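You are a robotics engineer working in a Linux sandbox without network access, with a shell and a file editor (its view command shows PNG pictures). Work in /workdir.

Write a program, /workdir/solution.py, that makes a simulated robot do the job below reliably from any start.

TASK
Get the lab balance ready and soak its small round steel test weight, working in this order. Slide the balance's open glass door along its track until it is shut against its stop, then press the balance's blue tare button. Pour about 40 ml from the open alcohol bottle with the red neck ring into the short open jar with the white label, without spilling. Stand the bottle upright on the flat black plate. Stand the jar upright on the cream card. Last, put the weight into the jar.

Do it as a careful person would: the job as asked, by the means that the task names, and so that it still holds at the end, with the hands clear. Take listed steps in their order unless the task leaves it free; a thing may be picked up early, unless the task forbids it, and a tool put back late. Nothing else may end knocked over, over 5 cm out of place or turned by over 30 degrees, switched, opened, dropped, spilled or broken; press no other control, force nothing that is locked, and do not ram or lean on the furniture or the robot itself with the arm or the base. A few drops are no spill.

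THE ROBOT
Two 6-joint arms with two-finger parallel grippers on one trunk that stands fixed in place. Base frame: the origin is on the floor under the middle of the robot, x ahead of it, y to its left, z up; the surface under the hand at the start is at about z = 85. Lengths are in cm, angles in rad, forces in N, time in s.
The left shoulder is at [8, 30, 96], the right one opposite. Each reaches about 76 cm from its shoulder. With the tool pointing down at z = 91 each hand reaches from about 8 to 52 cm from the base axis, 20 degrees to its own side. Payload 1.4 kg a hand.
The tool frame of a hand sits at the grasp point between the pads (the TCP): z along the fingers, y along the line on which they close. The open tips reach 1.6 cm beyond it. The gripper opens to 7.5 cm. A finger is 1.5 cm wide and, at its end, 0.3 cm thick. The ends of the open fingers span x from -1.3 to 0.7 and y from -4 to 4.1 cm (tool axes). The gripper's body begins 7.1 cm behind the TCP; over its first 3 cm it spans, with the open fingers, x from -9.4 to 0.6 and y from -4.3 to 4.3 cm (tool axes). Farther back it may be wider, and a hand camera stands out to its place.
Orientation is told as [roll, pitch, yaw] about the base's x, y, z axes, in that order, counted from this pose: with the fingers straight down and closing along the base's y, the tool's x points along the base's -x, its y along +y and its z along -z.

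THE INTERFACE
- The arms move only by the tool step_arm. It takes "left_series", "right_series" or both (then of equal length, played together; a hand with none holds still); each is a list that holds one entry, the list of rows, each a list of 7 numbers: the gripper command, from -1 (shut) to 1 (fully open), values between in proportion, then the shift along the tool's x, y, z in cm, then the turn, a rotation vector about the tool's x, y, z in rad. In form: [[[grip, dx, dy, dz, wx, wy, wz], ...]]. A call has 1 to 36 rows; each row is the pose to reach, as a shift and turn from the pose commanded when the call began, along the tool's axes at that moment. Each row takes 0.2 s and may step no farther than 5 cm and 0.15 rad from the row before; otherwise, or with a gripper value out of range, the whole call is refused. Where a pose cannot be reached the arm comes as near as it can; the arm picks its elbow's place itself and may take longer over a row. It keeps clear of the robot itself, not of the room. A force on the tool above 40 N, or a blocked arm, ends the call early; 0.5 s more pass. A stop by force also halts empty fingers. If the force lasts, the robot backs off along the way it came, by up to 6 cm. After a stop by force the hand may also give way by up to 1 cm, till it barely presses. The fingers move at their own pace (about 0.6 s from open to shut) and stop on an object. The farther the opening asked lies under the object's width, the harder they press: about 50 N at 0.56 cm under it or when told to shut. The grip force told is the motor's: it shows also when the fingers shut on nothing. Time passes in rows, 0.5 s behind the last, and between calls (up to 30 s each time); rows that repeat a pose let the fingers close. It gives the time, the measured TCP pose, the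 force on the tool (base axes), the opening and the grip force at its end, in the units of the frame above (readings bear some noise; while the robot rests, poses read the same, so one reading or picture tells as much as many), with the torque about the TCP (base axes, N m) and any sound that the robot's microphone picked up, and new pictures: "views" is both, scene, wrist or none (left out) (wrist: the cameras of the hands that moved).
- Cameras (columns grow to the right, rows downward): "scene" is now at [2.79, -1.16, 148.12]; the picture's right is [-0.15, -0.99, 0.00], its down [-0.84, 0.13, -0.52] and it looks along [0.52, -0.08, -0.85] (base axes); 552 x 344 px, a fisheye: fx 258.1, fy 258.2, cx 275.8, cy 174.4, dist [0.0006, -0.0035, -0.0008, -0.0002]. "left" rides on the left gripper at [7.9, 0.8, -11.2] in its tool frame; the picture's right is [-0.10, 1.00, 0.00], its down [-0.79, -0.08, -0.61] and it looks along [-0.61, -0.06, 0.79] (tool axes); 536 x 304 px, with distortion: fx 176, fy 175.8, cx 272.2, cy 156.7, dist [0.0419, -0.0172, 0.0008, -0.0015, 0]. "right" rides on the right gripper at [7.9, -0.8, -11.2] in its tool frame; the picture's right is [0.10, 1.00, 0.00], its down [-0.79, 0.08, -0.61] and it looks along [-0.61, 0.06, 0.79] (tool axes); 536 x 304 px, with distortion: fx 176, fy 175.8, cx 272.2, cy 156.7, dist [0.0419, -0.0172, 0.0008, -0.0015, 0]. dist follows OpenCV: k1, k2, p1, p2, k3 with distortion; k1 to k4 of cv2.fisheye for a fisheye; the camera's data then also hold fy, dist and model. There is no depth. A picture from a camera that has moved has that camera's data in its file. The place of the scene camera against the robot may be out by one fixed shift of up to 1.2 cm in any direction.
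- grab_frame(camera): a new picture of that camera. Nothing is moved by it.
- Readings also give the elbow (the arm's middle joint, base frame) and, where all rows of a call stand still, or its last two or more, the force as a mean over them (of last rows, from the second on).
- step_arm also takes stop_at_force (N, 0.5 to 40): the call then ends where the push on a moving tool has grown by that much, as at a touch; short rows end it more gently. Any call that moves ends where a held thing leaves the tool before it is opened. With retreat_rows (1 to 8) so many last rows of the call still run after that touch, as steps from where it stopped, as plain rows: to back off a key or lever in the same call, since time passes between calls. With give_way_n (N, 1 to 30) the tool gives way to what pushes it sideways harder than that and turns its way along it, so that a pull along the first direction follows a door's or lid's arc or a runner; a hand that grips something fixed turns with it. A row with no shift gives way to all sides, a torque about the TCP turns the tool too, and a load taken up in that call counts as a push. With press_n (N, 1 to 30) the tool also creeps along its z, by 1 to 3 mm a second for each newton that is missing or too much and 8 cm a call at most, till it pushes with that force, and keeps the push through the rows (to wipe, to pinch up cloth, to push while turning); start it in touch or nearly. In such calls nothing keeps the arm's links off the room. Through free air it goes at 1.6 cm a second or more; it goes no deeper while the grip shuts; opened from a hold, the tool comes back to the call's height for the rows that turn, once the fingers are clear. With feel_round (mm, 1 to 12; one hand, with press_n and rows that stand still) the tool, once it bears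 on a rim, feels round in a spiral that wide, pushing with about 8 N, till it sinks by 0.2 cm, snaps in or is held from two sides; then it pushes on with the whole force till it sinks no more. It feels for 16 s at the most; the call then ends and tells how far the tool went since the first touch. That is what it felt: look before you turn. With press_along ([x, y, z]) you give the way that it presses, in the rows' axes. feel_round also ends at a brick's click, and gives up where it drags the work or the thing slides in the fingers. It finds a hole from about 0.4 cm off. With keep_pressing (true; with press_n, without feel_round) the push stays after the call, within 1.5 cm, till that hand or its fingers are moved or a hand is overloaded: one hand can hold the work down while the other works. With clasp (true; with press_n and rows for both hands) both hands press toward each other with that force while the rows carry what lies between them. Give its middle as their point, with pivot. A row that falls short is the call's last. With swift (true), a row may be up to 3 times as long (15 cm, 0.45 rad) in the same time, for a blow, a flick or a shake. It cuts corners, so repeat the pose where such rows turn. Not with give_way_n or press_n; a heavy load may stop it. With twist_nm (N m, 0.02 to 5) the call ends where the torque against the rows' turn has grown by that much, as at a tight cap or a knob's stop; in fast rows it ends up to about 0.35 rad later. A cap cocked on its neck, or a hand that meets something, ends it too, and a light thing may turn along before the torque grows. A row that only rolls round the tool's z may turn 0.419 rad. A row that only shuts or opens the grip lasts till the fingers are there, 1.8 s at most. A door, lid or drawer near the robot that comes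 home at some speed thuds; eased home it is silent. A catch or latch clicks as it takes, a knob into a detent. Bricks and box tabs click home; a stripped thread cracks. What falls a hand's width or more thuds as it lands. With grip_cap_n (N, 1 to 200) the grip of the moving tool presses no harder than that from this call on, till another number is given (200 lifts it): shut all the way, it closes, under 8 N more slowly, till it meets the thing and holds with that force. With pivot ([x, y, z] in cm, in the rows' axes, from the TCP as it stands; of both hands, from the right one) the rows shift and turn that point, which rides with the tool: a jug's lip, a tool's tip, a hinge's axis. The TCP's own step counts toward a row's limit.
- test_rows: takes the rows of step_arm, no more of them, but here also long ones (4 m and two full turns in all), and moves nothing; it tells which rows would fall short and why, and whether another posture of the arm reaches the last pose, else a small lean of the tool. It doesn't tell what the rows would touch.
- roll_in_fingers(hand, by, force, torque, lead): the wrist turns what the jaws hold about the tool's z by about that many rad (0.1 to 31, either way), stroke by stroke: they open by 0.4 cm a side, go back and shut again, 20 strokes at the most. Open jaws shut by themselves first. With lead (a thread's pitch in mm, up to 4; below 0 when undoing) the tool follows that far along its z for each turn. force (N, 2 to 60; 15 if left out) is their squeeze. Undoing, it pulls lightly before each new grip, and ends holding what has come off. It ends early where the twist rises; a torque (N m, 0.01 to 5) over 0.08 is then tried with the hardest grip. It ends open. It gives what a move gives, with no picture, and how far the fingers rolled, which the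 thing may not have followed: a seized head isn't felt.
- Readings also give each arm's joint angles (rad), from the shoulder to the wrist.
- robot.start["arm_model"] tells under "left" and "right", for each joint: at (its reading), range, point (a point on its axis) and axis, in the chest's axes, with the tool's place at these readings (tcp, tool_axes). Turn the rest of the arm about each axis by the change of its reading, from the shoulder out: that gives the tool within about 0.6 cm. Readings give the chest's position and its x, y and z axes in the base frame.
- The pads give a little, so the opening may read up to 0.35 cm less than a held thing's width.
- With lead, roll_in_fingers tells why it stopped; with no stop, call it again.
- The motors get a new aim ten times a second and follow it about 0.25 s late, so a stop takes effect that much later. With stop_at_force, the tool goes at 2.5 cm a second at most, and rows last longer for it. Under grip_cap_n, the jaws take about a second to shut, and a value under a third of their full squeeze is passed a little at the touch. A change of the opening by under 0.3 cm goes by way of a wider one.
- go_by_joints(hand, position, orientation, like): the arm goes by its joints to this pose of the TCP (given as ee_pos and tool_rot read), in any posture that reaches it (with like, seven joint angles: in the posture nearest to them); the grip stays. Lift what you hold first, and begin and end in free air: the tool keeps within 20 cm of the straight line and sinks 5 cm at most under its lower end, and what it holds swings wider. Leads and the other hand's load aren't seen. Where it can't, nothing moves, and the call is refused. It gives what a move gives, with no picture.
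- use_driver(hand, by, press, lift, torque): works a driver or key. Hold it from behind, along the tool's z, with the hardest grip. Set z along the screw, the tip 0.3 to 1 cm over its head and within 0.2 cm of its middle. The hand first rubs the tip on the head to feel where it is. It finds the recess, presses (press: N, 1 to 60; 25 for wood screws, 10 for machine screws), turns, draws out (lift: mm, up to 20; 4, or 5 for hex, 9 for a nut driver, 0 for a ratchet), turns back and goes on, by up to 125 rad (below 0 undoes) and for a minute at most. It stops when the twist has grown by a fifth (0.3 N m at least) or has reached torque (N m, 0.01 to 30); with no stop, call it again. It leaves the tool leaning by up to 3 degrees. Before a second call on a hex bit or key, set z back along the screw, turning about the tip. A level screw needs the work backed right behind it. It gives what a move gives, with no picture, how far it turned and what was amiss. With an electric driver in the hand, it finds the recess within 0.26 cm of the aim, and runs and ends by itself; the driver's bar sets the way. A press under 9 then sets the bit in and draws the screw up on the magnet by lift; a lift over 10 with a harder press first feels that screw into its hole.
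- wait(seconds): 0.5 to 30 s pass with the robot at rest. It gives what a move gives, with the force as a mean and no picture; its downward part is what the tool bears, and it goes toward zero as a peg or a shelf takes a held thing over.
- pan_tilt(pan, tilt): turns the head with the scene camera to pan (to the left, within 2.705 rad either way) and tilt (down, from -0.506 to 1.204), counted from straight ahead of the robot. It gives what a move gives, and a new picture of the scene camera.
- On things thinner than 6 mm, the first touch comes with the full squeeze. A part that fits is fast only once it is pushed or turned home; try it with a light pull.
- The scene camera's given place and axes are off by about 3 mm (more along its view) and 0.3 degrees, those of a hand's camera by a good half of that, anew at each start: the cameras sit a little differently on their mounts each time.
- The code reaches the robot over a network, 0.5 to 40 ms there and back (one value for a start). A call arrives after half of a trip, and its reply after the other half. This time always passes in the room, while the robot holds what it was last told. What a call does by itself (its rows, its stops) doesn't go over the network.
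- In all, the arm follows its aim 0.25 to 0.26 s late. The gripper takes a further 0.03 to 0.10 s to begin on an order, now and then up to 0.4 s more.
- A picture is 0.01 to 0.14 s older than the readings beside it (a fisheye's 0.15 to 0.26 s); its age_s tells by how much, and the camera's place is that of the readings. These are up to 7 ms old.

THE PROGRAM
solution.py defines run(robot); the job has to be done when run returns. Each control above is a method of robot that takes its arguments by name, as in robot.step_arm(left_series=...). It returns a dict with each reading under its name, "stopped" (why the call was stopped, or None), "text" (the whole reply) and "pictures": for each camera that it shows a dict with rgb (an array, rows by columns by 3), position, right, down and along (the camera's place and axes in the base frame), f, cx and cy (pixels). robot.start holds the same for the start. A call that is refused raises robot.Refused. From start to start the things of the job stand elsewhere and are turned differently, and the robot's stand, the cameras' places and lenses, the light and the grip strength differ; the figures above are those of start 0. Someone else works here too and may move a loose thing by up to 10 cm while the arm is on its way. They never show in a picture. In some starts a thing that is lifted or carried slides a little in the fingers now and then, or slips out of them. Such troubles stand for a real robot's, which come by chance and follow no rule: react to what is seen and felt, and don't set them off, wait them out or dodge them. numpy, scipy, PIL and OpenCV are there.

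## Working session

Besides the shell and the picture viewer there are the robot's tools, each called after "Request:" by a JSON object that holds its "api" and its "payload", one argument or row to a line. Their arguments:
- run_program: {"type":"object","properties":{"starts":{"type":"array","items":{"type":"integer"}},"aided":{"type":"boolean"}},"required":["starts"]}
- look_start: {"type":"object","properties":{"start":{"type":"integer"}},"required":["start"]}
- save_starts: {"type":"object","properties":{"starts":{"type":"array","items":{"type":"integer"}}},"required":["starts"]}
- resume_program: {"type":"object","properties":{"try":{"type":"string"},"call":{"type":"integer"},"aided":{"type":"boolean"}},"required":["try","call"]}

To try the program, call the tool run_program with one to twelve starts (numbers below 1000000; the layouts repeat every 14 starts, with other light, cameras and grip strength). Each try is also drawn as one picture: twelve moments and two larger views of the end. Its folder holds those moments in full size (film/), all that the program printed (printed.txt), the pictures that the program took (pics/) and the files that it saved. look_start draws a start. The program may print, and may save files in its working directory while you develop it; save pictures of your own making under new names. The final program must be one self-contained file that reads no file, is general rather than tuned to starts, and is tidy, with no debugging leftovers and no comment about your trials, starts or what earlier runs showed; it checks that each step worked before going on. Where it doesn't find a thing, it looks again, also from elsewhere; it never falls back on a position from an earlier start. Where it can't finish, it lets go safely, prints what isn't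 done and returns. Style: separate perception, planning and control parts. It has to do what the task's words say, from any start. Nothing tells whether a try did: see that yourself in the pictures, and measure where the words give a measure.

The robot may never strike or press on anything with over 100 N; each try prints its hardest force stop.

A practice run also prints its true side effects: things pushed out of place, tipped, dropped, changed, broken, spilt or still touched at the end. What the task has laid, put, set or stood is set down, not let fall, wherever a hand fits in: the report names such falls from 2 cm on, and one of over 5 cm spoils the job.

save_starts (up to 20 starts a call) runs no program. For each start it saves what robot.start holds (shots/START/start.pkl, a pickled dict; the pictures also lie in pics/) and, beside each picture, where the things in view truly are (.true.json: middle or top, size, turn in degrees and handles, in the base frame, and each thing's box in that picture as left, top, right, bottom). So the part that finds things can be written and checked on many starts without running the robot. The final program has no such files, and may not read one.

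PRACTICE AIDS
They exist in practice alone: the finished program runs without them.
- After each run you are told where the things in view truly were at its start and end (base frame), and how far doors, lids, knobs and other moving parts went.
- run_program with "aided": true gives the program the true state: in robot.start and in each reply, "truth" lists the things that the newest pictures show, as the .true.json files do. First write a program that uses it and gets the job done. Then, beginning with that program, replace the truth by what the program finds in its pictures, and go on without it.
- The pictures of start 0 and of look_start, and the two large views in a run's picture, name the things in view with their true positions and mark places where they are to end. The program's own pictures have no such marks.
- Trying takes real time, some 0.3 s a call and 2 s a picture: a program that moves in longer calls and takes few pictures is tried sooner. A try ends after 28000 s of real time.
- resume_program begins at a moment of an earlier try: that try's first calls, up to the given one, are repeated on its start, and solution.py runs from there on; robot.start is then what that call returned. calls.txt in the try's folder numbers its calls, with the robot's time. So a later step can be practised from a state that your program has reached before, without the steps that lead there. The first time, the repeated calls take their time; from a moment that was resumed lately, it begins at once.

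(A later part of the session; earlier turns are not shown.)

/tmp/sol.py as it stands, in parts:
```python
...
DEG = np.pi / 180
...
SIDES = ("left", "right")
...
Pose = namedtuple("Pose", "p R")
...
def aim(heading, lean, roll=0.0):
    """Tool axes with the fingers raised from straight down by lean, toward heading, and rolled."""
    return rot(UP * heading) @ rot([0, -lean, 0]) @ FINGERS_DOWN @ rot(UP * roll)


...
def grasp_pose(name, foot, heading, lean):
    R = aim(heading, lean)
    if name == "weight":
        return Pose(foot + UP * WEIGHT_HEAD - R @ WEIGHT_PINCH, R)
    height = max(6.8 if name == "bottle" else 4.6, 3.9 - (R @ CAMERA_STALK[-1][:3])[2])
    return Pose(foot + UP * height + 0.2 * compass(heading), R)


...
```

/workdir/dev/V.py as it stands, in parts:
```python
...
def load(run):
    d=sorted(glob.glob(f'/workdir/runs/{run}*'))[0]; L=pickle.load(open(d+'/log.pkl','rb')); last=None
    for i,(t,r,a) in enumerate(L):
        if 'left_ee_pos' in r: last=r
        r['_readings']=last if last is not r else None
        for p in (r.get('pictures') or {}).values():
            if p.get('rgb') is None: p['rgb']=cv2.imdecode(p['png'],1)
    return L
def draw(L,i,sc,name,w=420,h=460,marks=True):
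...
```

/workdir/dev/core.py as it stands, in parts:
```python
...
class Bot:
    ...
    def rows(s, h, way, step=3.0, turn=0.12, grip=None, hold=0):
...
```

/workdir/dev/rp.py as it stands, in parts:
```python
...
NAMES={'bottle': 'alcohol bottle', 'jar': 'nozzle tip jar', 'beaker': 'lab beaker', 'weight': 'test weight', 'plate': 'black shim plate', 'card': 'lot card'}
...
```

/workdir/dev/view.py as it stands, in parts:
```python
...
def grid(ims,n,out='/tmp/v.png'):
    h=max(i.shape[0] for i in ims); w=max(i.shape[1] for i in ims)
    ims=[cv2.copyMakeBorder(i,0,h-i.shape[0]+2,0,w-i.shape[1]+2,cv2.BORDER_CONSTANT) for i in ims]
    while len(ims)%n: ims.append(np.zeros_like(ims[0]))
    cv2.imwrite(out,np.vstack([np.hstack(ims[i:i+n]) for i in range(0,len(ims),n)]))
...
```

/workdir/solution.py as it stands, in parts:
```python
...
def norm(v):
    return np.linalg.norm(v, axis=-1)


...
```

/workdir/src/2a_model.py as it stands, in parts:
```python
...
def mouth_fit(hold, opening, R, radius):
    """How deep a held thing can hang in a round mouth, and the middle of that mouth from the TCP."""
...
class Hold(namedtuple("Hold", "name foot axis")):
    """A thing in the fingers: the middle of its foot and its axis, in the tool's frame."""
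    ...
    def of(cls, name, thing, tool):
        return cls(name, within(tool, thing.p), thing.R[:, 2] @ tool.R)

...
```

Request:
{"api": "run_program", "payload": {
  "starts": [3,5,6,7,9,11],
  "aided": true
}}

```text
start 3: the program ran to its end; ended at 372 s after 199 calls; force stops 0; side effects: tip jar was dropped, not set down; picture: runs/013_start3/film.png
truly, at the start (base frame, cm): lab balance side door middle [70.1, 0.9, 104.2], slid to 10.8 (shut 0.0, open 10.8); alcohol bottle middle [48.9, -6.6, 91.4], turned 63.0 degrees; nozzle tip jar middle [45.5, 17.4, 89.4], turned -99.0 degrees; black shim plate middle [45.4, -20.8, 85.1], turned -138.0 degrees; lot card middle [45.1, 5.7, 85.0], turned 50.0 degrees; test weight middle [43.7, 37.2, 86.8], turned -104.0 degrees; lab beaker middle [56.0, -25.0, 89.7], turned -90.0 degrees; nozzle tip middle [50.0, -43.0, 86.5], turned -90.0 degrees; nozzle tip middle [50.0, -46.0, 86.5], turned -90.0 degrees; sponge middle [61.0, -41.0, 86.6]; curing box cord middle [70.8, 44.4, 85.8]; lid middle [75.0, -25.0, 85.8], turned -90.0 degrees; curing box plug middle [75.8, 40.0, 90.2], turned -90.0 degrees; balance pan middle [73.6, 15.2, 94.3], turned -150.0 degrees; lab balance middle [72.3, 17.5, 100.5], turned -150.0 degrees; degreaser spray bottle middle [77.0, -47.0, 96.2], turned 110.0 degrees
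truly, at the end (base frame, cm): lab balance side door middle [64.7, 10.2, 104.2], slid to 0.0 (shut 0.0, open 10.8); lab balance tare button middle [62.4, 22.6, 91.1], slid to -0.0 (shut 0.0, open 0.2); alcohol bottle middle [45.5, -21.1, 91.7], turned 52.0 degrees; nozzle tip jar middle [44.0, 6.8, 89.4], turned -117.0 degrees; black shim plate middle [45.4, -20.8, 85.1], turned -138.0 degrees; lot card middle [45.1, 5.7, 85.0], turned 50.0 degrees; test weight middle [44.2, 6.6, 87.2], turned -150.0 degrees; nozzle tip middle [50.0, -46.0, 86.5], turned -90.0 degrees; nozzle tip middle [50.0, -43.0, 86.5], turned -90.0 degrees; nozzle tip middle [50.0, -40.0, 86.5], turned -90.0 degrees; nozzle tip middle [50.0, -37.0, 86.5], turned -90.0 degrees; pre-inked stamp middle [50.0, 70.0, 88.7], turned -90.0 degrees
truly, parts that move: lab balance side door slides from 0 (shut) to 108 (open) mm: 108 at the start, -0 to 108 on the way, 0 at the end; white print button slides from 0 (shut) to 4 (open) mm: -0 at the start, -0 to -0 on the way, -0 at the end; printer power switch turns from 0 (shut) to 90 (open) degrees: 90 at the start, 90 to 90 on the way, 90 at the end; lab balance tare button slides from 0 (shut) to 2 (open) mm: -0 at the start, -0 to 2 on the way, -0 at the end; purple start button slides from 0 (shut) to 4 (open) mm: -0 at the start, -0 to -0 on the way, -0 at the end; curing box drawer slides from 0 (shut) to 160 (open) mm: 0 at the start, 0 to 0 on the way, 0 at the end; degreaser spray bottle trigger turns from 0 (shut) to 20 (open) degrees: -0 at the start, -0 to -0 on the way, -0 at the end
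105   POUR (True, array([45.7 , 17.21, 85.  ])) 2.25 -17.81 -62.81 2.3 tilt 81.5
calls 199 pics 76 cpu 106

start 5: the program ran to its end; ended at 360 s after 197 calls; force stops 0; side effects: none; picture: runs/013_start5/film.png
truly, at the start (base frame, cm): lab balance side door middle [75.1, -4.1, 104.2], slid to 10.8 (shut 0.0, open 10.8); lab balance tare button middle [67.4, 17.6, 91.1], slid to -0.0 (shut 0.0, open 0.2); alcohol bottle middle [66.3, -16.6, 91.4], turned 157.0 degrees; nozzle tip jar middle [53.7, 11.8, 89.4], turned 158.0 degrees; black shim plate middle [56.2, -20.2, 85.1], turned 154.0 degrees; lot card middle [55.0, 2.0, 85.0], turned -90.0 degrees; test weight middle [49.4, 26.0, 86.8], turned 64.0 degrees; lab beaker middle [61.0, -30.0, 89.7], turned -90.0 degrees; nozzle tip middle [55.0, -48.0, 86.5], turned -90.0 degrees; nozzle tip middle [55.0, -51.0, 86.5], turned -90.0 degrees; sponge middle [66.0, -46.0, 86.6]; curing box cord middle [75.8, 39.4, 85.8]; pre-inked stamp middle [55.0, 65.0, 88.7], turned -90.0 degrees; lid middle [80.0, -30.0, 85.8], turned -90.0 degrees; curing box plug middle [80.8, 35.0, 90.2], turned -90.0 degrees; balance pan middle [78.6, 10.2, 94.3], turned -150.0 degrees
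truly, at the end (base frame, cm): lab balance side door middle [69.7, 5.2, 104.2], slid to 0.0 (shut 0.0, open 10.8); lab balance tare button middle [67.4, 17.6, 91.1], slid to -0.0 (shut 0.0, open 0.2); alcohol bottle middle [56.6, -20.1, 91.7], turned 164.0 degrees; nozzle tip jar middle [54.9, 1.9, 89.4], turned 151.0 degrees; black shim plate middle [56.2, -20.2, 85.1], turned 154.0 degrees; lot card middle [55.0, 2.0, 85.0], turned -90.0 degrees; test weight middle [54.3, 2.6, 87.2], turned 47.0 degrees; nozzle tip middle [55.0, -51.0, 86.5], turned -90.0 degrees; nozzle tip middle [55.0, -48.0, 86.5], turned -90.0 degrees; nozzle tip middle [55.0, -45.0, 86.5], turned -90.0 degrees; nozzle tip middle [55.0, -42.0, 86.5], turned -90.0 degrees; pre-inked stamp middle [55.0, 65.0, 88.7], turned -90.0 degrees
truly, parts that move: lab balance side door slides from 0 (shut) to 108 (open) mm: 108 at the start, -0 to 108 on the way, 0 at the end; lab balance tare button slides from 0 (shut) to 2 (open) mm: -0 at the start, -0 to 2 on the way, -0 at the end; printer power switch turns from 0 (shut) to 90 (open) degrees: 90 at the start, 90 to 90 on the way, 90 at the end; white print button slides from 0 (shut) to 4 (open) mm: -0 at the start, -0 to -0 on the way, -0 at the end; purple start button slides from 0 (shut) to 4 (open) mm: -0 at the start, -0 to -0 on the way, -0 at the end; curing box drawer slides from 0 (shut) to 160 (open) mm: 0 at the start, 0 to 0 on the way, 0 at the end
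 25 !! shut_door/_push_door:1946 None ['heard: thud']
 98   POUR (True, array([53.77, 11.63, 85.  ])) 1.7 26.06 -28.94 2.8 tilt 82.01
calls 197 pics 72 cpu 90

start 6: the program ran to its end; ended at 375 s after 198 calls; force stops 0; side effects: none; picture: runs/013_start6/film.png
truly, at the start (base frame, cm): lab balance side door middle [75.1, -4.1, 104.2], slid to 10.8 (shut 0.0, open 10.8); lab balance tare button middle [67.4, 17.6, 91.1], slid to -0.0 (shut 0.0, open 0.2); alcohol bottle middle [60.1, -12.3, 91.4], turned -18.0 degrees; nozzle tip jar middle [53.1, 12.0, 89.4], turned 67.0 degrees; black shim plate middle [56.8, -17.3, 85.1], turned 157.0 degrees; lot card middle [49.4, 1.6, 85.0], turned 78.0 degrees; test weight middle [55.4, 29.5, 86.8], turned -42.0 degrees; lab beaker middle [61.0, -30.0, 89.7], turned -90.0 degrees; nozzle tip middle [55.0, -48.0, 86.5], turned -90.0 degrees; nozzle tip middle [55.0, -51.0, 86.5], turned -90.0 degrees; sponge middle [66.0, -46.0, 86.6]; curing box cord middle [75.8, 39.4, 85.8]; pre-inked stamp middle [55.0, 65.0, 88.7], turned -90.0 degrees; lid middle [80.0, -30.0, 85.8], turned -90.0 degrees; curing box plug middle [80.8, 35.0, 90.2], turned -90.0 degrees; balance pan middle [78.6, 10.2, 94.3], turned -150.0 degrees
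truly, at the end (base frame, cm): lab balance side door middle [69.7, 5.2, 104.2], slid to 0.0 (shut 0.0, open 10.8); lab balance tare button middle [67.4, 17.6, 91.1], slid to -0.0 (shut 0.0, open 0.2); alcohol bottle middle [56.9, -17.6, 91.7], turned -24.0 degrees; nozzle tip jar middle [49.3, 1.4, 89.4], turned 31.0 degrees; black shim plate middle [56.7, -17.4, 85.1], turned 157.0 degrees; lot card middle [49.4, 1.6, 85.0], turned 78.0 degrees; test weight middle [49.3, 1.1, 87.2], turned -76.0 degrees; nozzle tip middle [55.0, -51.0, 86.5], turned -90.0 degrees; nozzle tip middle [55.0, -48.0, 86.5], turned -90.0 degrees; nozzle tip middle [55.0, -45.0, 86.5], turned -90.0 degrees; nozzle tip middle [55.0, -42.0, 86.5], turned -90.0 degrees; pre-inked stamp middle [55.0, 65.0, 88.7], turned -90.0 degrees
truly, parts that move: lab balance side door slides from 0 (shut) to 108 (open) mm: 108 at the start, -0 to 108 on the way, 0 at the end; lab balance tare button slides from 0 (shut) to 2 (open) mm: -0 at the start, -0 to 2 on the way, -0 at the end; printer power switch turns from 0 (shut) to 90 (open) degrees: 90 at the start, 90 to 90 on the way, 90 at the end; white print button slides from 0 (shut) to 4 (open) mm: -0 at the start, -0 to -0 on the way, -0 at the end; purple start button slides from 0 (shut) to 4 (open) mm: -0 at the start, -0 to -0 on the way, -0 at the end; curing box drawer slides from 0 (shut) to 160 (open) mm: 0 at the start, 0 to 0 on the way, 0 at the end; curing time dial turns from 0 (shut) to 180 (open) degrees: 0 at the start, 0 to 0 on the way, 0 at the end
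 64   find jar scene True [53.58 12.14 85.  ] [54.27 20.52 85.  ] 0.0 [0.55 1.  ]
104   POUR (True, array([54.4 , 20.43, 85.  ])) 2.25 -11.12 -56.12 2.3 tilt 81.84
calls 198 pics 78 cpu 105

start 7: the program ran to its end; ended at 433 s after 214 calls; force stops 0; side effects: none; picture: runs/013_start7/film.png
truly, at the start (base frame, cm): lab balance side door middle [75.1, -14.1, 104.2], slid to 10.8 (shut 0.0, open 10.8); lab balance tare button middle [67.4, 7.6, 91.1], slid to -0.0 (shut 0.0, open 0.2); alcohol bottle middle [59.5, -27.9, 91.4], turned 87.0 degrees; nozzle tip jar middle [48.1, 3.0, 89.4], turned -170.0 degrees; black shim plate middle [50.1, -29.6, 85.1], turned 47.0 degrees; lot card middle [51.3, -14.5, 85.0], turned -106.0 degrees; test weight middle [51.2, 16.9, 86.8], turned 105.0 degrees; lab beaker middle [61.0, -40.0, 89.7], turned -90.0 degrees; nozzle tip middle [55.0, -52.0, 86.5], turned -90.0 degrees; nozzle tip middle [55.0, -55.0, 86.5], turned -90.0 degrees; pre-inked stamp middle [55.0, 55.0, 88.7], turned -90.0 degrees; nozzle tip middle [55.0, -58.0, 86.5], turned -90.0 degrees; nozzle tip middle [55.0, -61.0, 86.5], turned -90.0 degrees; curing box cord middle [75.8, 29.4, 85.8]; sponge middle [66.0, -56.0, 86.6]; curing box plug middle [80.8, 25.0, 90.2], turned -90.0 degrees
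truly, at the end (base frame, cm): lab balance side door middle [69.7, -4.8, 104.2], slid to 0.0 (shut 0.0, open 10.8); alcohol bottle middle [50.4, -29.5, 91.7], turned 80.0 degrees; nozzle tip jar middle [52.0, -15.2, 89.4], turned 174.0 degrees; black shim plate middle [50.1, -29.6, 85.1], turned 47.0 degrees; lot card middle [51.3, -14.5, 85.0], turned -106.0 degrees; test weight middle [51.7, -14.9, 87.2], turned 80.0 degrees; pre-inked stamp middle [55.0, 55.0, 88.7], turned -90.0 degrees; nozzle tip middle [55.0, -52.0, 86.5], turned -90.0 degrees; nozzle tip middle [55.0, -55.0, 86.5], turned -90.0 degrees
truly, parts that move: lab balance side door slides from 0 (shut) to 108 (open) mm: 108 at the start, -0 to 108 on the way, 0 at the end; lab balance tare button slides from 0 (shut) to 2 (open) mm: -0 at the start, -0 to 2 on the way, -0 at the end; white print button slides from 0 (shut) to 4 (open) mm: -0 at the start, -0 to -0 on the way, -0 at the end; printer power switch turns from 0 (shut) to 90 (open) degrees: 90 at the start, 90 to 90 on the way, 90 at the end; purple start button slides from 0 (shut) to 4 (open) mm: -0 at the start, -0 to -0 on the way, -0 at the end; curing box drawer slides from 0 (shut) to 160 (open) mm: 0 at the start, 0 to 0 on the way, 0 at the end
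113   POUR (True, array([47.98,  3.  , 85.  ])) 2.15 23.13 -21.87 2.3 tilt 81.86
172   find weight left True [50.97 16.91 85.  ] [55.48 21.93 85.  ] 0.0 [0.83 1.  ]
calls 214 pics 82 cpu 145

start 9: the program ran to its end; ended at 378 s after 213 calls; force stops 0; side effects: tip jar was dropped, not set down; picture: runs/013_start9/film.png
truly, at the start (base frame, cm): lab balance side door middle [70.1, 0.9, 104.2], slid to 10.8 (shut 0.0, open 10.8); alcohol bottle middle [60.2, -9.1, 91.4], turned -13.0 degrees; nozzle tip jar middle [50.3, 20.7, 89.4], turned 7.0 degrees; black shim plate middle [58.7, -3.0, 85.1], turned -155.0 degrees; lot card middle [45.7, 9.3, 85.0], turned -4.0 degrees; test weight middle [50.8, 32.0, 86.8], turned -88.0 degrees; nozzle tip middle [50.0, -43.0, 86.5], turned -90.0 degrees; lab beaker middle [56.0, -25.0, 89.7], turned -90.0 degrees; nozzle tip middle [50.0, -46.0, 86.5], turned -90.0 degrees; sponge middle [61.0, -41.0, 86.6]; curing box cord middle [70.8, 44.4, 85.8]; lid middle [75.0, -25.0, 85.8], turned -90.0 degrees; curing box plug middle [75.8, 40.0, 90.2], turned -90.0 degrees; balance pan middle [73.6, 15.2, 94.3], turned -150.0 degrees; lab balance middle [72.3, 17.5, 100.5], turned -150.0 degrees; degreaser spray bottle middle [77.0, -47.0, 96.2], turned 110.0 degrees
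truly, at the end (base frame, cm): lab balance side door middle [64.7, 10.2, 104.2], slid to 0.0 (shut 0.0, open 10.8); lab balance tare button middle [62.4, 22.6, 91.1], slid to -0.0 (shut 0.0, open 0.2); alcohol bottle middle [59.1, -3.2, 91.7], turned -10.0 degrees; nozzle tip jar middle [44.8, 10.0, 89.4], turned -13.0 degrees; black shim plate middle [58.7, -3.0, 85.1], turned -155.0 degrees; lot card middle [45.6, 9.4, 85.0], turned -4.0 degrees; test weight middle [45.2, 10.2, 87.2], turned -120.0 degrees; nozzle tip middle [50.0, -46.0, 86.5], turned -90.0 degrees; nozzle tip middle [50.0, -43.0, 86.5], turned -90.0 degrees; nozzle tip middle [50.0, -40.0, 86.5], turned -90.0 degrees; nozzle tip middle [50.0, -37.0, 86.5], turned -90.0 degrees; pre-inked stamp middle [50.0, 70.0, 88.7], turned -90.0 degrees
truly, parts that move: lab balance side door slides from 0 (shut) to 108 (open) mm: 108 at the start, -0 to 108 on the way, 0 at the end; white print button slides from 0 (shut) to 4 (open) mm: -0 at the start, -0 to -0 on the way, -0 at the end; printer power switch turns from 0 (shut) to 90 (open) degrees: 90 at the start, 90 to 90 on the way, 90 at the end; lab balance tare button slides from 0 (shut) to 2 (open) mm: -0 at the start, -0 to 2 on the way, -0 at the end; purple start button slides from 0 (shut) to 4 (open) mm: -0 at the start, -0 to -0 on the way, -0 at the end; curing box drawer slides from 0 (shut) to 160 (open) mm: 0 at the start, 0 to 0 on the way, 0 at the end
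117   POUR (True, array([50.36, 20.69, 85.  ])) 2.25 -11.82 -56.82 2.3 tilt 81.67
calls 213 pics 82 cpu 104

start 11: the program ran to its end; ended at 342 s after 202 calls; force stops 0; side effects: none; picture: runs/013_start11/film.png
truly, at the start (base frame, cm): lab balance side door middle [75.1, 5.9, 104.2], slid to 10.8 (shut 0.0, open 10.8); alcohol bottle middle [66.1, -10.3, 91.4], turned 131.0 degrees; nozzle tip jar middle [51.0, 25.3, 89.4], turned 151.0 degrees; black shim plate middle [49.0, -12.5, 85.1], turned -36.0 degrees; lot card middle [52.2, 9.5, 85.0], turned 175.0 degrees; test weight middle [50.8, 46.0, 86.8], turned 51.0 degrees; nozzle tip middle [55.0, -32.0, 86.5], turned -90.0 degrees; nozzle tip middle [55.0, -35.0, 86.5], turned -90.0 degrees; nozzle tip middle [55.0, -38.0, 86.5], turned -90.0 degrees; nozzle tip middle [55.0, -41.0, 86.5], turned -90.0 degrees; lab beaker middle [61.0, -20.0, 89.7], turned -90.0 degrees; sponge middle [66.0, -36.0, 86.6]; lid middle [80.0, -20.0, 85.8], turned -90.0 degrees; degreaser spray bottle middle [82.0, -42.0, 96.2], turned 110.0 degrees
truly, at the end (base frame, cm): lab balance side door middle [69.7, 15.2, 104.2], slid to 0.0 (shut 0.0, open 10.8); alcohol bottle middle [66.9, -11.3, 91.4], turned 131.0 degrees; nozzle tip jar middle [51.0, 25.3, 89.4], turned 151.0 degrees; black shim plate middle [49.0, -12.5, 85.1], turned -36.0 degrees; lot card middle [52.2, 9.5, 85.0], turned 175.0 degrees; test weight middle [50.8, 46.0, 86.8], turned 51.0 degrees; nozzle tip middle [55.0, -41.0, 86.5], turned -90.0 degrees; nozzle tip middle [55.0, -38.0, 86.5], turned -90.0 degrees; nozzle tip middle [55.0, -35.0, 86.5], turned -90.0 degrees; nozzle tip middle [55.0, -32.0, 86.5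], turned -90.0 degrees
truly, parts that move: lab balance side door slides from 0 (shut) to 108 (open) mm: 108 at the start, -0 to 108 on the way, 0 at the end; lab balance tare button slides from 0 (shut) to 2 (open) mm: -0 at the start, -0 to 2 on the way, -0 at the end; printer power switch turns from 0 (shut) to 90 (open) degrees: 90 at the start, 90 to 90 on the way, 90 at the end; white print button slides from 0 (shut) to 4 (open) mm: -0 at the start, -0 to -0 on the way, -0 at the end; curing box drawer slides from 0 (shut) to 160 (open) mm: 0 at the start, 0 to 0 on the way, 0 at the end
 24 !! shut_door/_push_door:1946 None ['heard: thud']
Stopped, as the bottle's lip could not be brought over the jar. Not done: pour the alcohol; stand the bottle on the plate; stand the jar on the card; put the weight into the jar.
calls 202 pics 66 cpu 86
```

```bash
cd /workdir; for s in 3 9; do n=$(grep -n "TAKE jar" runs/013_start$s/log.txt | head -1 | cut -d: -f1); tail -n +$n runs/013_start$s/log.txt | head -22 | grep -E "TAKE|align True|align False|tilt|jar" | sed 's/holding\///; s/confirm/c/; s/align/a/' | cut -c1-165; echo; done; n=$(grep -n "TAKE bottle" runs/013_start11/log.txt | head -1 | cut -d: -f1); tail -n +$n runs/013_start11/log.txt | head -32 | sed 's/holding\///; s/confirm/c/; s/align/a/' | cut -c1-175
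```

```text
127   TAKE jar left 5.0 head -17.75 lean 50.0
129 stand:2046/travel/c L fin+97 jar+61 car+96 bot+75 pla+88 bal+88 bea+50 kno+85 | d 0.13 0.1 | car[ 0.2 -0.2] pla[ 0.3 -0.3] bot[ 0.1 -0.1] jar[ 0.3 -0.2]
131 stand:2046/travel/c L fin+92 jar+65 car+93 bot+75 pla+87 bal+82 bea+61 | d 0.11 0.1 | car[ 0.1 -0.2] pla[ 0.3 -0.3] bot[ 0.1 -0.1] jar[ 0.3 -0.2]
134 stand:2046/_grip:1860/a/c L fin+81 jar+70 wei+94 car+95 bal+88 pla+89 bot+73 bea+60 | d 0.10 0.0 | car[ 0.1 -0.2] pla[ 0.3 -0.3] bot[ 0.1 -0.1] jar[ 0.3 -0.2] we
134   a True [ 0.05  0.06 -0.13] [ 0.24  0.14 -0.01]
137 stand:2046/_grip:1863/a/c L fin+84 jar+66 car+95 bal+88 pla+90 bot+75 bea+63 | d 0.03 0.1 | car[ 0.1 -0.2] pla[ 0.3 -0.3] bot[ 0.2 -0.1] jar[ 0.3 -0.2]
137   a True [ 0.02  0.07 -0.03] [ 0.12  0.07 -0.04]
140 stand:2046/_grip:1863/a/c L fin+82 jar+60 car+97 bal?83 pla+96 bot+78 bea+68 | d 0.10 0.1 | car[ 0.1 -0.1] pla[ 0.2 -0.3] bot[ 0.2 -0.1] jar[ 0.2 -0.2]
140   a True [ 0.01 -0.02  0.02] [ 0.12 -0.17  0.05]
143 stand:2046/_grip:1869 L jar+63 car+98 bal+81 pla+94 bot+76 bea+60 | d 0.09 0.1 | tilt 0.4 z 1.93 true 0 err [ 0.21 -0.13 -0.07] | car[ 0.1 -0.1] pla[ 0.2 -0.3] b
146 stand:2055/a/c L jar+61 car+97 pla+89 bot+75 bal+79 bea+66 kno+74 | d 0.07 0.1 | tilt 0.1 z 2.29 true 0 err [ 0.28 -0.29 -0.11] | car[ 0.1 -0.1] pla[ 0.2 -0.3] b
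146   a True [0.09 0.01 0.06] [-0.06 -0.05 -0.05]
149 stand:2056/set_down:1878/a L jar+60 car+97 pla+89 bot+78 bal+80 bea+59 kno+80 | d 0.02 0.0 | tilt 0.2 z 0.72 true 0 err [ 0.19 -0.27 -0.18] | car[ 0.1 -0.1] pla[
149   a True [ 0.12  0.04 -0.01] [ 0.   -0.18  0.21]
151 stand:2056/set_down:1881 L jar+59 car+97 pla+89 bot+73 bal+92 bea+75 kno+81 | d 0.13 0.1 | tilt 0.3 z -0.06 true 0 err [ 0.16 -0.29 -0.16] | car[ 0.1 -0.1] pla[ 
155 stand:2057/c L fin+96 jar+69 car+96 pla+93 bot+76 bal+91 bea+66 | d 0.05 0.0 | car[ 0.1 -0.2] pla[ 0.3 -0.3] bot[ 0.2 -0.1] jar[ 0.2 -0.2]
156 soak/c S jar+68 car+97 bot+69 pla+93 wei+68 bal+92 bea+81 but+96 kno+77 | car[ 0.  -0.1] pla[ 0.2 -0.3] bot[ 0.1 -0.2] jar[ 0.3 -0.3] wei[ 0.  -0.1]
156   TAKE weight left 5.0 head 10.6 lean 30.0
159 soak/travel/c L fin+96 wei+99 car+98 jar+68 bal?87 pla+93 bot+79 bea+76 | d 0.12 0.1 | car[ 0.  -0.1] pla[ 0.2 -0.3] bot[ 0.2 -0.2] jar[ 0.2 -0.2] wei[ 0.  -0.1]
161 soak/travel/c L fin+93 wei+89 jar+67 car+95 bal+83 but+85 | d 0.09 0.1 | car[ 0.1 -0.1] jar[ 0.2 -0.2] wei[ 0.  -0.1]
163   a True [-0.2  -0.02 -0.09] [ 0.14 -0.05  0.2 ]

138   TAKE jar left 5.0 head -11.76 lean 50.0
140 stand:2046/travel/c L fin+97 car+98 jar+49 pla+80 bot+78 bal+85 bea+63 | d 0.12 0.1 | car[-0.   0.1] pla[ 0. -0.] bot[-0.1  0.1] jar[-0.   0.1]
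142 stand:2046/travel/c L fin+94 jar+53 wei+89 car+98 pla+85 bot+71 bal+78 bea+50 but+84 kno+95 | d 0.15 0.1 | car[-0.1  0.1] pla[-0. -0.] bot[-0.1  0.1] jar[-0.1  0
144 stand:2046/_grip:1860/a/c L fin+93 jar+61 wei+77 car+96 pla+91 bot+80 bal?79 bea+56 | d 0.06 0.1 | car[-0.1  0.1] pla[ 0. -0.] bot[-0.1  0.1] jar[-0.1  0.1] wei[
144   a True [ 0.16 -0.01  0.19] [-0.08 -0.32 -0.17]
147 stand:2046/_grip:1863/a/c L fin+93 jar+64 wei+76 car+97 pla+89 bot+76 bal?78 bea+62 | d 0.07 0.0 | car[-0.1  0.1] pla[-0. -0.] bot[-0.1  0.1] jar[-0.1  0.1] wei[
147   a True [ 0.16  0.03 -0.  ] [-0.04 -0.17  0.07]
151 stand:2046/_grip:1863/a/c L fin+96 jar+57 wei+72 car+96 pla+91 bot+69 bal?72 bea+84 | d 0.09 0.1 | car[-0.1  0.1] pla[-0. -0.] bot[-0.1  0.1] jar[-0.1  0.1] wei[
151   a True [ 0.05 -0.1  -0.04] [-0.07  0.13 -0.3 ]
154 stand:2046/_grip:1869 L jar+55 wei+66 car+98 pla+90 bot+74 bal?82 bea+75 | d 0.07 0.0 | tilt 0.2 z 1.95 true 0 err [-0.1   0.14 -0.05] | car[-0.1  0.1] pla[ 0. -
157 stand:2055/a/c L jar+56 car+99 pla?92 bal+86 bea+59 | d 0.05 0.0 | tilt 0.5 z 2.30 true 1 err [-0.07  0.12 -0.1 ] | car[-0.1  0.1]
157   a True [0.12 0.02 0.07] [ 0.26 -0.37  0.06]
160 stand:2056/set_down:1878/a L jar+51 car+98 pla?91 bot+62 bal+74 bea+58 | d 0.03 0.0 | tilt 0.1 z 0.60 true 0 err [-0.03  0.07 -0.1 ] | car[-0.1  0.1] bot[-0.1  0
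160   a True [-0.02 -0.04 -0.13] [-0.03  0.08 -0.14]
162 stand:2056/set_down:1881 L jar+53 car+97 pla?92 bot+52 bal+89 bea+55 | d 0.04 0.0 | tilt 0.5 z -0.02 true 1 err [-0.13  0.05 -0.12] | car[-0.1  0.1] bot[-0.1  0.
166 stand:2057/c L fin+91 car+96 jar+60 pla+87 bot+67 bal+90 bea+68 | d 0.13 0.0 | car[-0.1  0.2] pla[-0.  0.] bot[-0.1  0.1] jar[-0.1 -0. ]
167 soak/c S car+80 jar+64 pla+87 bot+62 bal+88 bea+68 but+96 kno+64 | car[-0.2  0.1] pla[-0.1  0.1] bot[-0.1  0.1] jar[-0. -0.]
167   TAKE weight left 5.0 head 2.82 lean 30.0
170 soak/travel/c L fin+93 wei+77 car+95 jar+59 bal?81 bea+61 | d 0.12 0.1 | car[-0.2  0.2] jar[-0.1 -0. ] wei[-0.1  0.2]
172 soak/travel/c L fin+94 wei+88 car+93 jar+54 bal+92 bot+68 but+83 | d 0.11 0.1 | car[-0.1  0.2] bot[-0.1  0.1] jar[-0.1 -0. ] wei[-0.1  0.2]
174 soak/_grip:1860/a/c L fin+92 wei+88 car+99 jar+56 bal+84 pla+97 bot+60 but+91 kno+96 | d 0.07 0.1 | car[-0.1  0.2] pla[-0.1  0. ] bot[-0.1  0.1] jar[-0.1 -0. ] w

 44   TAKE bottle left 3.33 head -33.98 lean 74.0
 47 pour/travel/c L fin+97 bot+78 bal+88 bea+57 kno+90 | d 0.11 0.1 | bot[-0.2 -0.1]
 49 pour/travel/c L fin+97 bot+73 bal?89 bea+57 | d 0.04 0.0 | bot[-0.2 -0.1]
 51 pour/_grip:1860/a/c L fin+96 bot+79 bal?94 bea+58 | d 0.07 0.1 | bot[-0.2 -0.1]
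 51   a True [0.07 0.02 0.01] [-0.18 -0.27 -0.07]
 53 pour/_grip:1863/a/c L fin+97 bot+72 bal?87 bea+51 | d 0.09 0.0 | bot[-0.2 -0.1]
 53   a True [-0.05  0.07 -0.15] [ 0.11  0.42 -0.04]
 55 pour/_grip:1863/a/c L fin+84 bot+82 bal?85 bea+43 | d 0.09 0.0 | bot[-0.2 -0.1]
 55   a True [0.08 0.01 0.01] [ 0.09  0.   -0.06]
 58 pour/_grip:1869 L bot+85 bal?78 bea+48 | d 0.04 0.0 | tilt 1.2 z 1.40 true 1 err [-0.12 -0.15  0.2 ] | 
 61 pour/put_back/set_down:1878/a L bot+83 bal?78 bea!39 | d 0.00 0.0 | tilt 0.2 z 0.84 true 0 err [-0.1  -0.11  0.14] | 
 61   a True [-0.02 -0.08  0.14] [-0.16  0.05 -0.25]
 63 pour/put_back/set_down:1881 L bot+84 bal?80 bea+45 | d 0.03 0.0 | tilt 0.8 z -0.04 true 1 err [-0.2  -0.09 -0.04] | 
 67 pour/c S pla+80 jar?11 bot+43 wei+88 bal+91 bea+73 but+93 kno+77 | pla[-0.1 -0.2] bot[-0.2 -0. ] wei[-0. -0.]
 67   TAKE bottle left 3.33 head -34.0 lean 74.0
 71 pour/_grip:1860/a/c L fin+96 bot+80 bal?91 bea+54 | d 0.19 0.1 | bot[-0.2 -0. ]
 71   a True [-0.03 -0.1   0.22] [-0.17 -0.12 -0.  ]
 75 pour/_grip:1863/a/c L fin+97 bot+80 bal?89 bea+46 | d 0.07 0.0 | bot[-0.2  0. ]
 79 pour/_grip:1863/a/c L fin+97 bot+83 bal?90 bea+55 | d 0.18 0.0 | bot[-0.2 -0. ]
 81 pour/_grip:1863/a/c L fin+97 bot+81 bal?89 bea+50 | d 0.07 0.0 | bot[-0.2 -0. ]
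 81   a True [ 0.03 -0.02  0.  ] [ 0.04  0.17 -0.12]
 84 pour/_grip:1863/a/c L fin+87 bot+85 bal?82 bea+47 | d 0.10 0.0 | bot[-0.2 -0. ]
 84   a True [0.06 0.09 0.04] [ 0.06 -0.08  0.31]
 87 pour/_grip:1869 L bot+85 bal?79 bea+49 | d 0.02 0.0 | tilt 0.9 z 1.70 true 1 err [-0.15 -0.03  0.2 ] | 
 91 pour/put_back/set_down:1878/a L bot+83 bal?81 bea+50 | d 0.04 0.0 | tilt 0.3 z 0.37 true 1 err [-0.21 -0.12  0.17] | 
 95 pour/put_back/set_down:1878/a L bot+85 bal?82 bea+48 | d 0.05 0.0 | tilt 0.8 z 0.22 true 1 err [-0.02  0.18  0.22] | 
 99 pour/put_back/set_down:1878/a L bot+84 bal?82 bea+51 | d 0.02 0.0 | tilt 0.1 z 0.53 true 0 err [-0.23 -0.13 -0.07] | 
 99   a True [-0.01 -0.01 -0.17] [0.05 0.09 0.23]
101 pour/put_back/set_down:1881 L bot+83 bal?79 bea+44 | d 0.02 0.0 | tilt 0.2 z -0.11 true 0 err [-0.1   0.15 -0.11] | 
105 pour/c S pla+79 jar?16 bot?34 wei+88 bal+92 bea+74 but+93 kno+78 | pla[-0.2 -0.3] wei[-0.  -0.1]
105   find bottle scene False [ 66.2  -10.33  85.  ]   [0.34 0.38]
105   TAKE bottle left 3.33 head -33.82 lean 74.0
```

```bash
cd /workdir; cat > dev/dp.py <<'E'
from rp import *
for run in sys.argv[1:]:
    L=load(run); print(run)
    for i,(t,r,a) in enumerate(L):
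        if '_dip' in t or (i>len(L)-4):
            T={x['name']:x for x in r.get('truth',[])}; side=[s for s in SIDES if s+'_series' in a['args']]
            j,w=T.get(NAMES['jar']),T.get(NAMES['weight'])
            if side: s=side[0]; print(i,t[-16:],r[s+'_ee_pos'],r[s+'_tool_rot'],r[s+'_opening'])
            elif j: print(i,'   jar',j['centre'],j['tilt'],'w',w and w['centre'],w and w['tilt'])
E
cd dev; python3 dp.py 013_start3 | tail -24; python3 dp.py 013_start9 | tail -16; cat ../runs/013_start3/printed.txt | tail -3
```

```text
176    jar [45.0, 5.9, 89.4] 0 w [39.3, 9.4, 89.1] 0
177 _dip:2083/travel [45.0, 5.24, 100.69] [0.028, -0.579, -0.59] 1.39
178 /_dip:2085/align [45.05, 5.14, 100.47] [0.035, -0.583, -0.593] 1.39
179 /_dip:2085/align [44.93, 5.37, 100.38] [0.031, -0.569, -0.59] 1.39
180 /_dip:2085/align [45.28, 5.05, 100.64] [0.037, -0.588, -0.597] 1.39
181    jar [45.0, 5.9, 89.4] 0 w [45.5, 5.6, 97.3] 1
182 /_dip:2085/align [44.94, 5.27, 100.45] [0.033, -0.572, -0.59] 1.39
183 /_dip:2085/align [45.1, 5.21, 100.54] [0.028, -0.581, -0.588] 1.39
184    jar [45.0, 5.9, 89.4] 0 w [45.2, 5.7, 97.2] 0
185 /_dip:2085/align [45.08, 5.16, 99.03] [0.033, -0.579, -0.593] 1.39
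186 /_dip:2085/align [45.1, 5.29, 98.97] [0.033, -0.578, -0.59] 1.39
187    jar [45.0, 5.9, 89.4] 0 w [45.2, 5.7, 95.6] 0
188 /_dip:2085/align [45.08, 5.38, 96.56] [0.033, -0.578, -0.588] 1.39
189    jar [45.0, 5.9, 89.4] 0 w [45.2, 5.9, 93.2] 0
190 /_dip:2085/align [44.91, 5.19, 94.47] [0.03, -0.583, -0.586] 1.39
191 /_dip:2085/align [44.82, 5.45, 94.19] [0.029, -0.569, -0.585] 1.39
192 /_dip:2085/align [45.24, 5.09, 94.37] [0.035, -0.585, -0.593] 1.39
193    jar [45.0, 5.9, 89.5] 0 w [45.4, 5.7, 91.0] 1
194 /_dip:2085/align [45.05, 5.24, 94.25] [0.03, -0.576, -0.587] 1.39
195    jar [45.0, 5.9, 89.4] 0 w [45.2, 5.8, 90.9] 0
196 soak/_dip:2088 [45.01, 5.24, 94.24] [0.026, -0.574, -0.586] 1.86
197 soak/_dip:2089 [44.57, 5.66, 99.63] [0.033, -0.548, -0.59] 1.87
198 soak/_dip:2090 [44.85, 5.49, 100.2] [0.035, -0.564, -0.592] 0.02
199 /withdraw/travel [17.16, 51.84, 101.62] [0.059, -0.529, 0.996] 0.02
198 /_dip:2085/align [45.95, 9.35, 95.54] [0.033, -0.529, -0.564] 1.38
199 /_dip:2085/align [45.94, 9.38, 95.55] [0.033, -0.525, -0.56] 1.38
200    jar [45.8, 9.3, 89.4] 0 w [45.7, 9.4, 92.8] 1
201 /_dip:2085/align [46.17, 9.23, 95.78] [0.03, -0.539, -0.565] 1.38
202    jar [45.8, 9.3, 89.4] 0 w [45.9, 9.2, 93.0] 1
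203 /_dip:2085/align [46.15, 9.08, 93.85] [0.035, -0.55, -0.567] 1.38
204 /_dip:2085/align [46.05, 9.29, 93.4] [0.032, -0.53, -0.561] 1.38
205 /_dip:2085/align [46.03, 9.15, 93.49] [0.035, -0.532, -0.564] 1.38
206    jar [45.8, 9.3, 89.4] 0 w [45.9, 9.3, 90.7] 1
207 /_dip:2085/align [46.14, 9.17, 93.61] [0.03, -0.538, -0.56] 1.38
208    jar [45.8, 9.3, 89.4] 0 w [45.9, 9.2, 90.8] 1
209 soak/_dip:2088 [46.02, 9.18, 93.5] [0.03, -0.534, -0.562] 1.38
210 soak/_dip:2088 [46.04, 9.19, 93.52] [0.03, -0.534, -0.562] 1.82
211 soak/_dip:2089 [45.77, 9.57, 98.96] [0.032, -0.504, -0.56] 1.83
212 soak/_dip:2090 [45.99, 9.5, 99.27] [0.035, -0.515, -0.562] 0.01
213 /withdraw/travel [17.95, 50.84, 101.3] [0.073, -0.494, 0.953] 0.01
105   POUR (True, array([45.7 , 17.21, 85.  ])) 2.25 -17.81 -62.81 2.3 tilt 81.5
calls 199 pics 76 cpu 106
```

View /workdir/runs/013_start3/film.png

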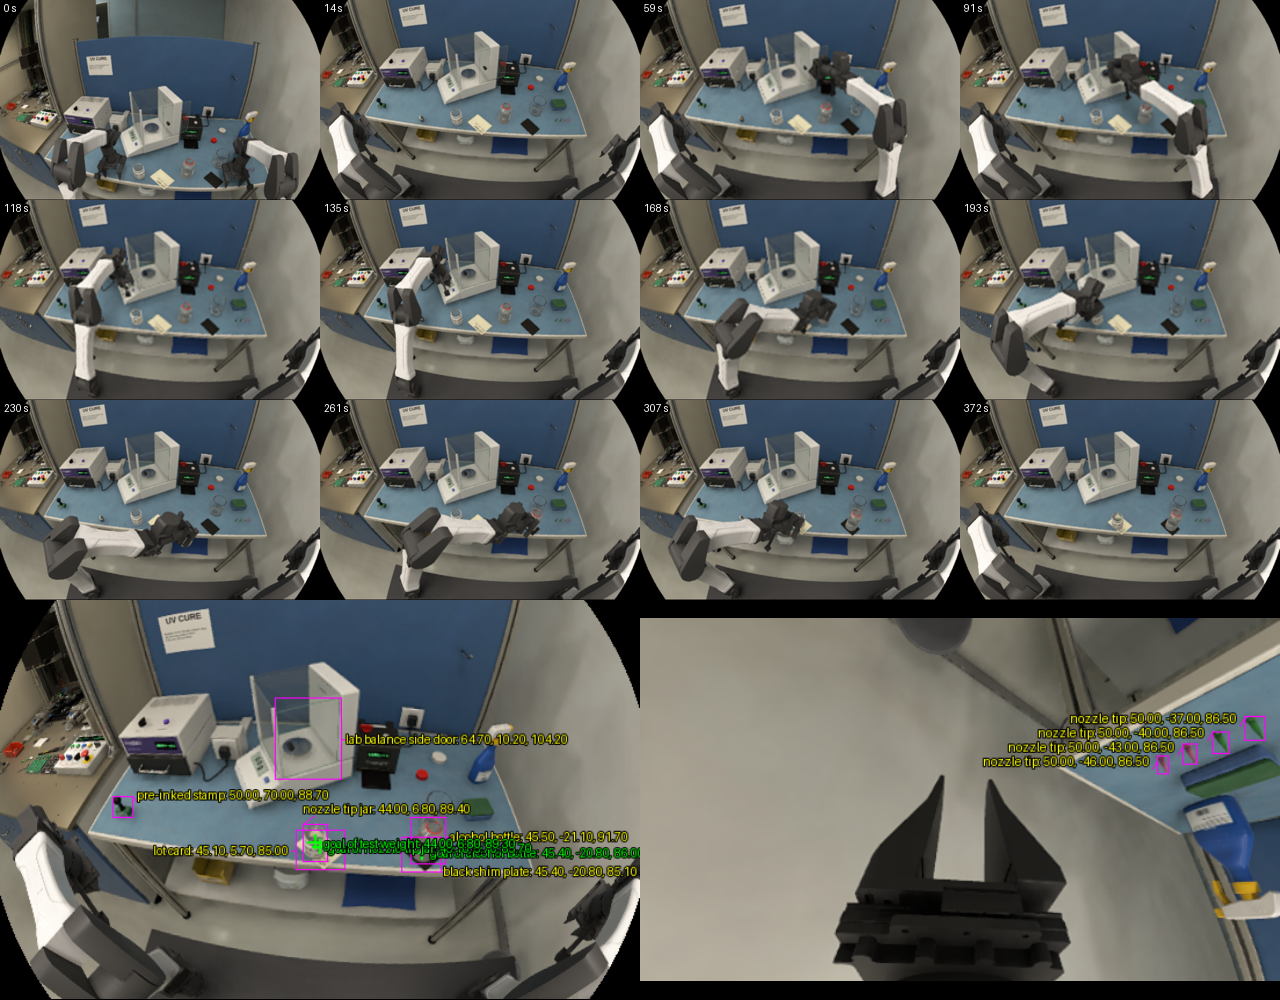

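```bash
cd /workdir/dev; cat > /tmp/a.py <<'E'
import sys; sys.path.insert(0,'/workdir/dev')
from rp import *
for lean in (22,30,38,44,50):
    pose=grasp_pose('weight',np.array([0,0,85.]),0,lean*DEG); hold=Hold.of('weight',Pose(np.array([0,0,85.]),np.eye(3)),pose)
    print(lean,[[mouth_fit(hold,1.8,aim(0,(lean-t)*DEG),r)[0] for t in (0,8,16,24)] for r in (1.85,1.7,1.55)])
L=load('013_start3'); L9=load('013_start9')
def dr(L,i):
    im=draw(L,i,6,'jar',560,640,marks=False); return im
grid([dr(L,189),dr(L,195),dr(L9,208)],3)
E
python3 /tmp/a.py
```

```text
22 [[np.float64(4.75), np.float64(4.75), np.float64(3.75), np.float64(3.25)], [np.float64(4.25), np.float64(4.25), np.float64(3.25), np.float64(3.0)], [np.float64(3.75), np.float64(3.5), np.float64(3.0), np.float64(2.0)]]
30 [[np.float64(4.75), np.float64(4.75), np.float64(4.0), np.float64(3.25)], [np.float64(4.25), np.float64(4.25), np.float64(3.5), np.float64(3.0)], [np.float64(3.75), np.float64(3.75), np.float64(3.25), np.float64(2.0)]]
38 [[np.float64(4.5), np.float64(4.75), np.float64(4.5), np.float64(3.5)], [np.float64(4.0), np.float64(4.25), np.float64(3.5), np.float64(3.25)], [np.float64(3.75), np.float64(3.75), np.float64(3.25), np.float64(2.0)]]
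44 [[np.float64(4.25), np.float64(4.75), np.float64(4.75), np.float64(3.5)], [np.float64(4.0), np.float64(4.25), np.float64(3.75), np.float64(3.25)], [np.float64(3.75), np.float64(4.0), np.float64(3.5), np.float64(2.0)]]
50 [[np.float64(4.0), np.float64(4.5), np.float64(4.75), np.float64(3.5)], [np.float64(3.75), np.float64(4.25), np.float64(4.0), np.float64(3.25)], [np.float64(3.5), np.float64(3.75), np.float64(3.5), np.float64(2.0)]]
```

View /tmp/v.png

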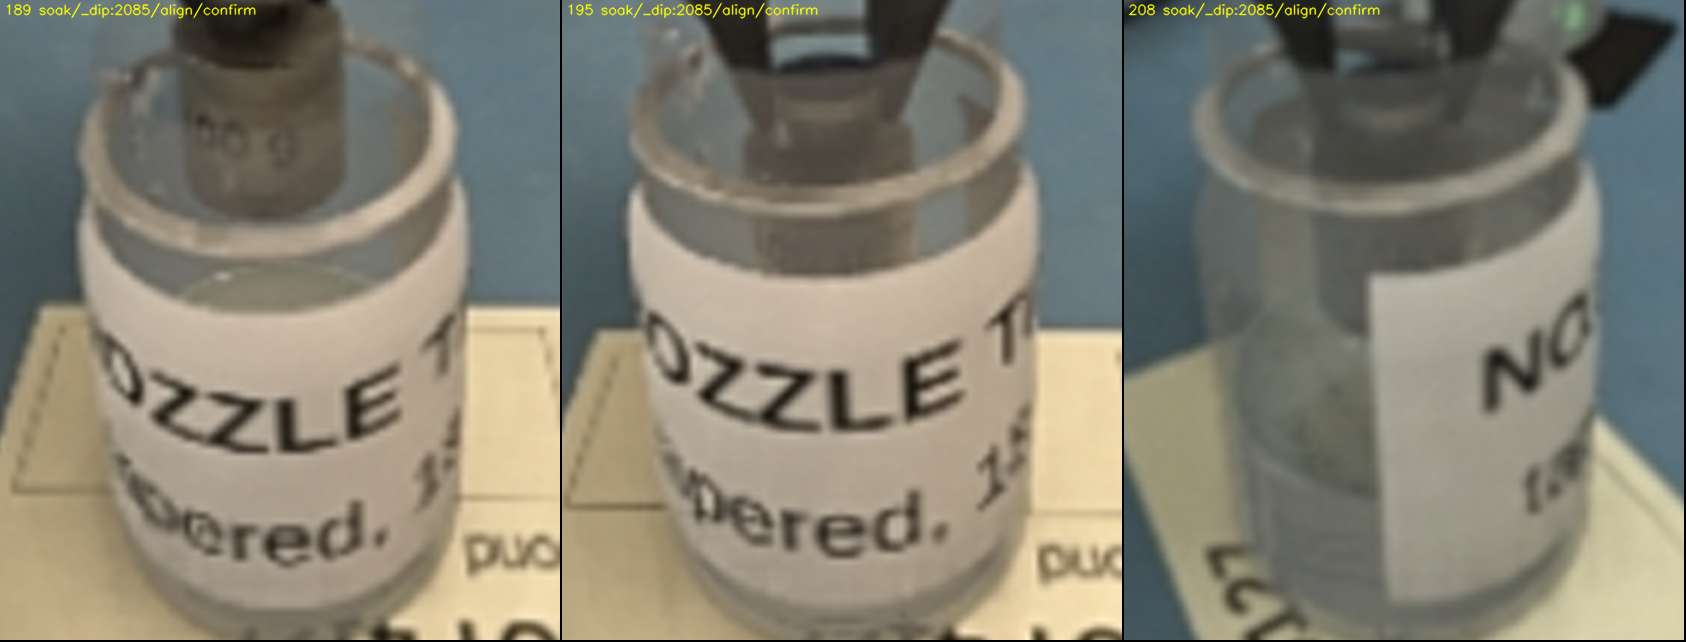

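```bash
cd /workdir; sed -n 1946p runs/013_start5/solution.py; cat > /tmp/a.py <<'E'
import sys; sys.path.insert(0,'/workdir/dev')
from rp import *
for run in ('013_start5','013_start11','013_start3','013_start6','013_start7','013_start9'):
    L=load(run); out=[]
    for i,(t,r,a) in enumerate(L):
        if '_push_door' in t and 'align' not in t and 'travel' not in t and 'left_ee_pos' in r and int(t.split(':')[1])>1940:
            s=[s for s in SIDES if s+'_series' in a['args']][0]; rows=np.array(a['args'][s+'_series'][0]); p=np.array(r[s+'_ee_pos'])
            out.append('%s n%d cmd%.2f mv%.2f%s'%(t[-2:],len(rows),norm(rows[-1,1:4]),norm(p-last[s]),' THUD'*('thud' in r['text'])))
        if 'left_ee_pos' in r: last={s:np.array(r[s+'_ee_pos']) for s in SIDES}
    print(run,' | '.join(out[:7]))
E
python3 /tmp/a.py; grep -h "gap" runs/013_start{5,11}/log.txt | grep -o "_push_door:[0-9]* \|gap .*" | paste - - | tail -12
```

```text
        arm.move(at_stop(-0.2), speed=0.35)
013_start5 42 n16 cmd10.19 mv9.83 | 45 n10 cmd1.61 mv1.24 | 46 n20 cmd1.14 mv0.85 THUD | 47 n28 cmd2.50 mv0.22 | 51 n7 cmd3.41 mv0.58 | 52 n9 cmd5.44 mv5.02 | 53 n4 cmd0.00 mv0.02
013_start11 42 n16 cmd10.21 mv9.64 | 45 n11 cmd1.44 mv1.48 | 46 n19 cmd1.10 mv0.95 THUD | 47 n27 cmd1.59 mv0.14 | 51 n7 cmd2.92 mv0.45 | 52 n9 cmd5.31 mv4.93 | 53 n4 cmd0.00 mv0.21
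013_start3 42 n16 cmd10.40 mv9.77 | 45 n12 cmd1.55 mv1.44 | 46 n21 cmd1.06 mv1.10 | 47 n28 cmd2.82 mv0.29 | 51 n7 cmd3.10 mv0.62 | 52 n9 cmd4.93 mv4.91 | 53 n4 cmd0.00 mv0.01
013_start6 42 n16 cmd10.08 mv9.78 | 45 n11 cmd1.38 mv1.33 | 46 n20 cmd1.03 mv0.72 | 47 n30 cmd2.86 mv0.25 | 51 n7 cmd3.68 mv0.46 | 52 n9 cmd5.04 mv5.04 | 53 n4 cmd0.00 mv0.15
013_start7 42 n16 cmd10.22 mv9.75 | 45 n11 cmd1.38 mv1.42 | 46 n19 cmd1.02 mv0.86 | 47 n28 cmd2.37 mv0.27 | 51 n7 cmd3.36 mv0.45 | 52 n9 cmd5.27 mv4.85 | 53 n4 cmd0.00 mv0.04
013_start9 42 n16 cmd10.55 mv9.85 | 45 n11 cmd1.44 mv1.44 | 46 n19 cmd0.95 mv0.81 | 47 n28 cmd3.09 mv0.26 | 51 n7 cmd3.38 mv0.38 | 52 n9 cmd5.00 mv5.02 | 53 n4 cmd0.00 mv0.12
gap 10.87 10.8	gap 10.96 10.8
gap 10.84 10.8	gap 10.80 10.8
gap 10.78 10.8	gap 10.78 10.8
_push_door:1944 	gap 1.96 2.03
_push_door:1955 	gap 0.13 -0.0
gap 10.76 10.8	gap 10.76 10.8
gap 10.75 10.8	gap 10.75 10.8
gap 10.76 10.8	_push_door:1944 
gap 2.19 2.33	_push_door:1955 
gap 0.04 0.0	
```

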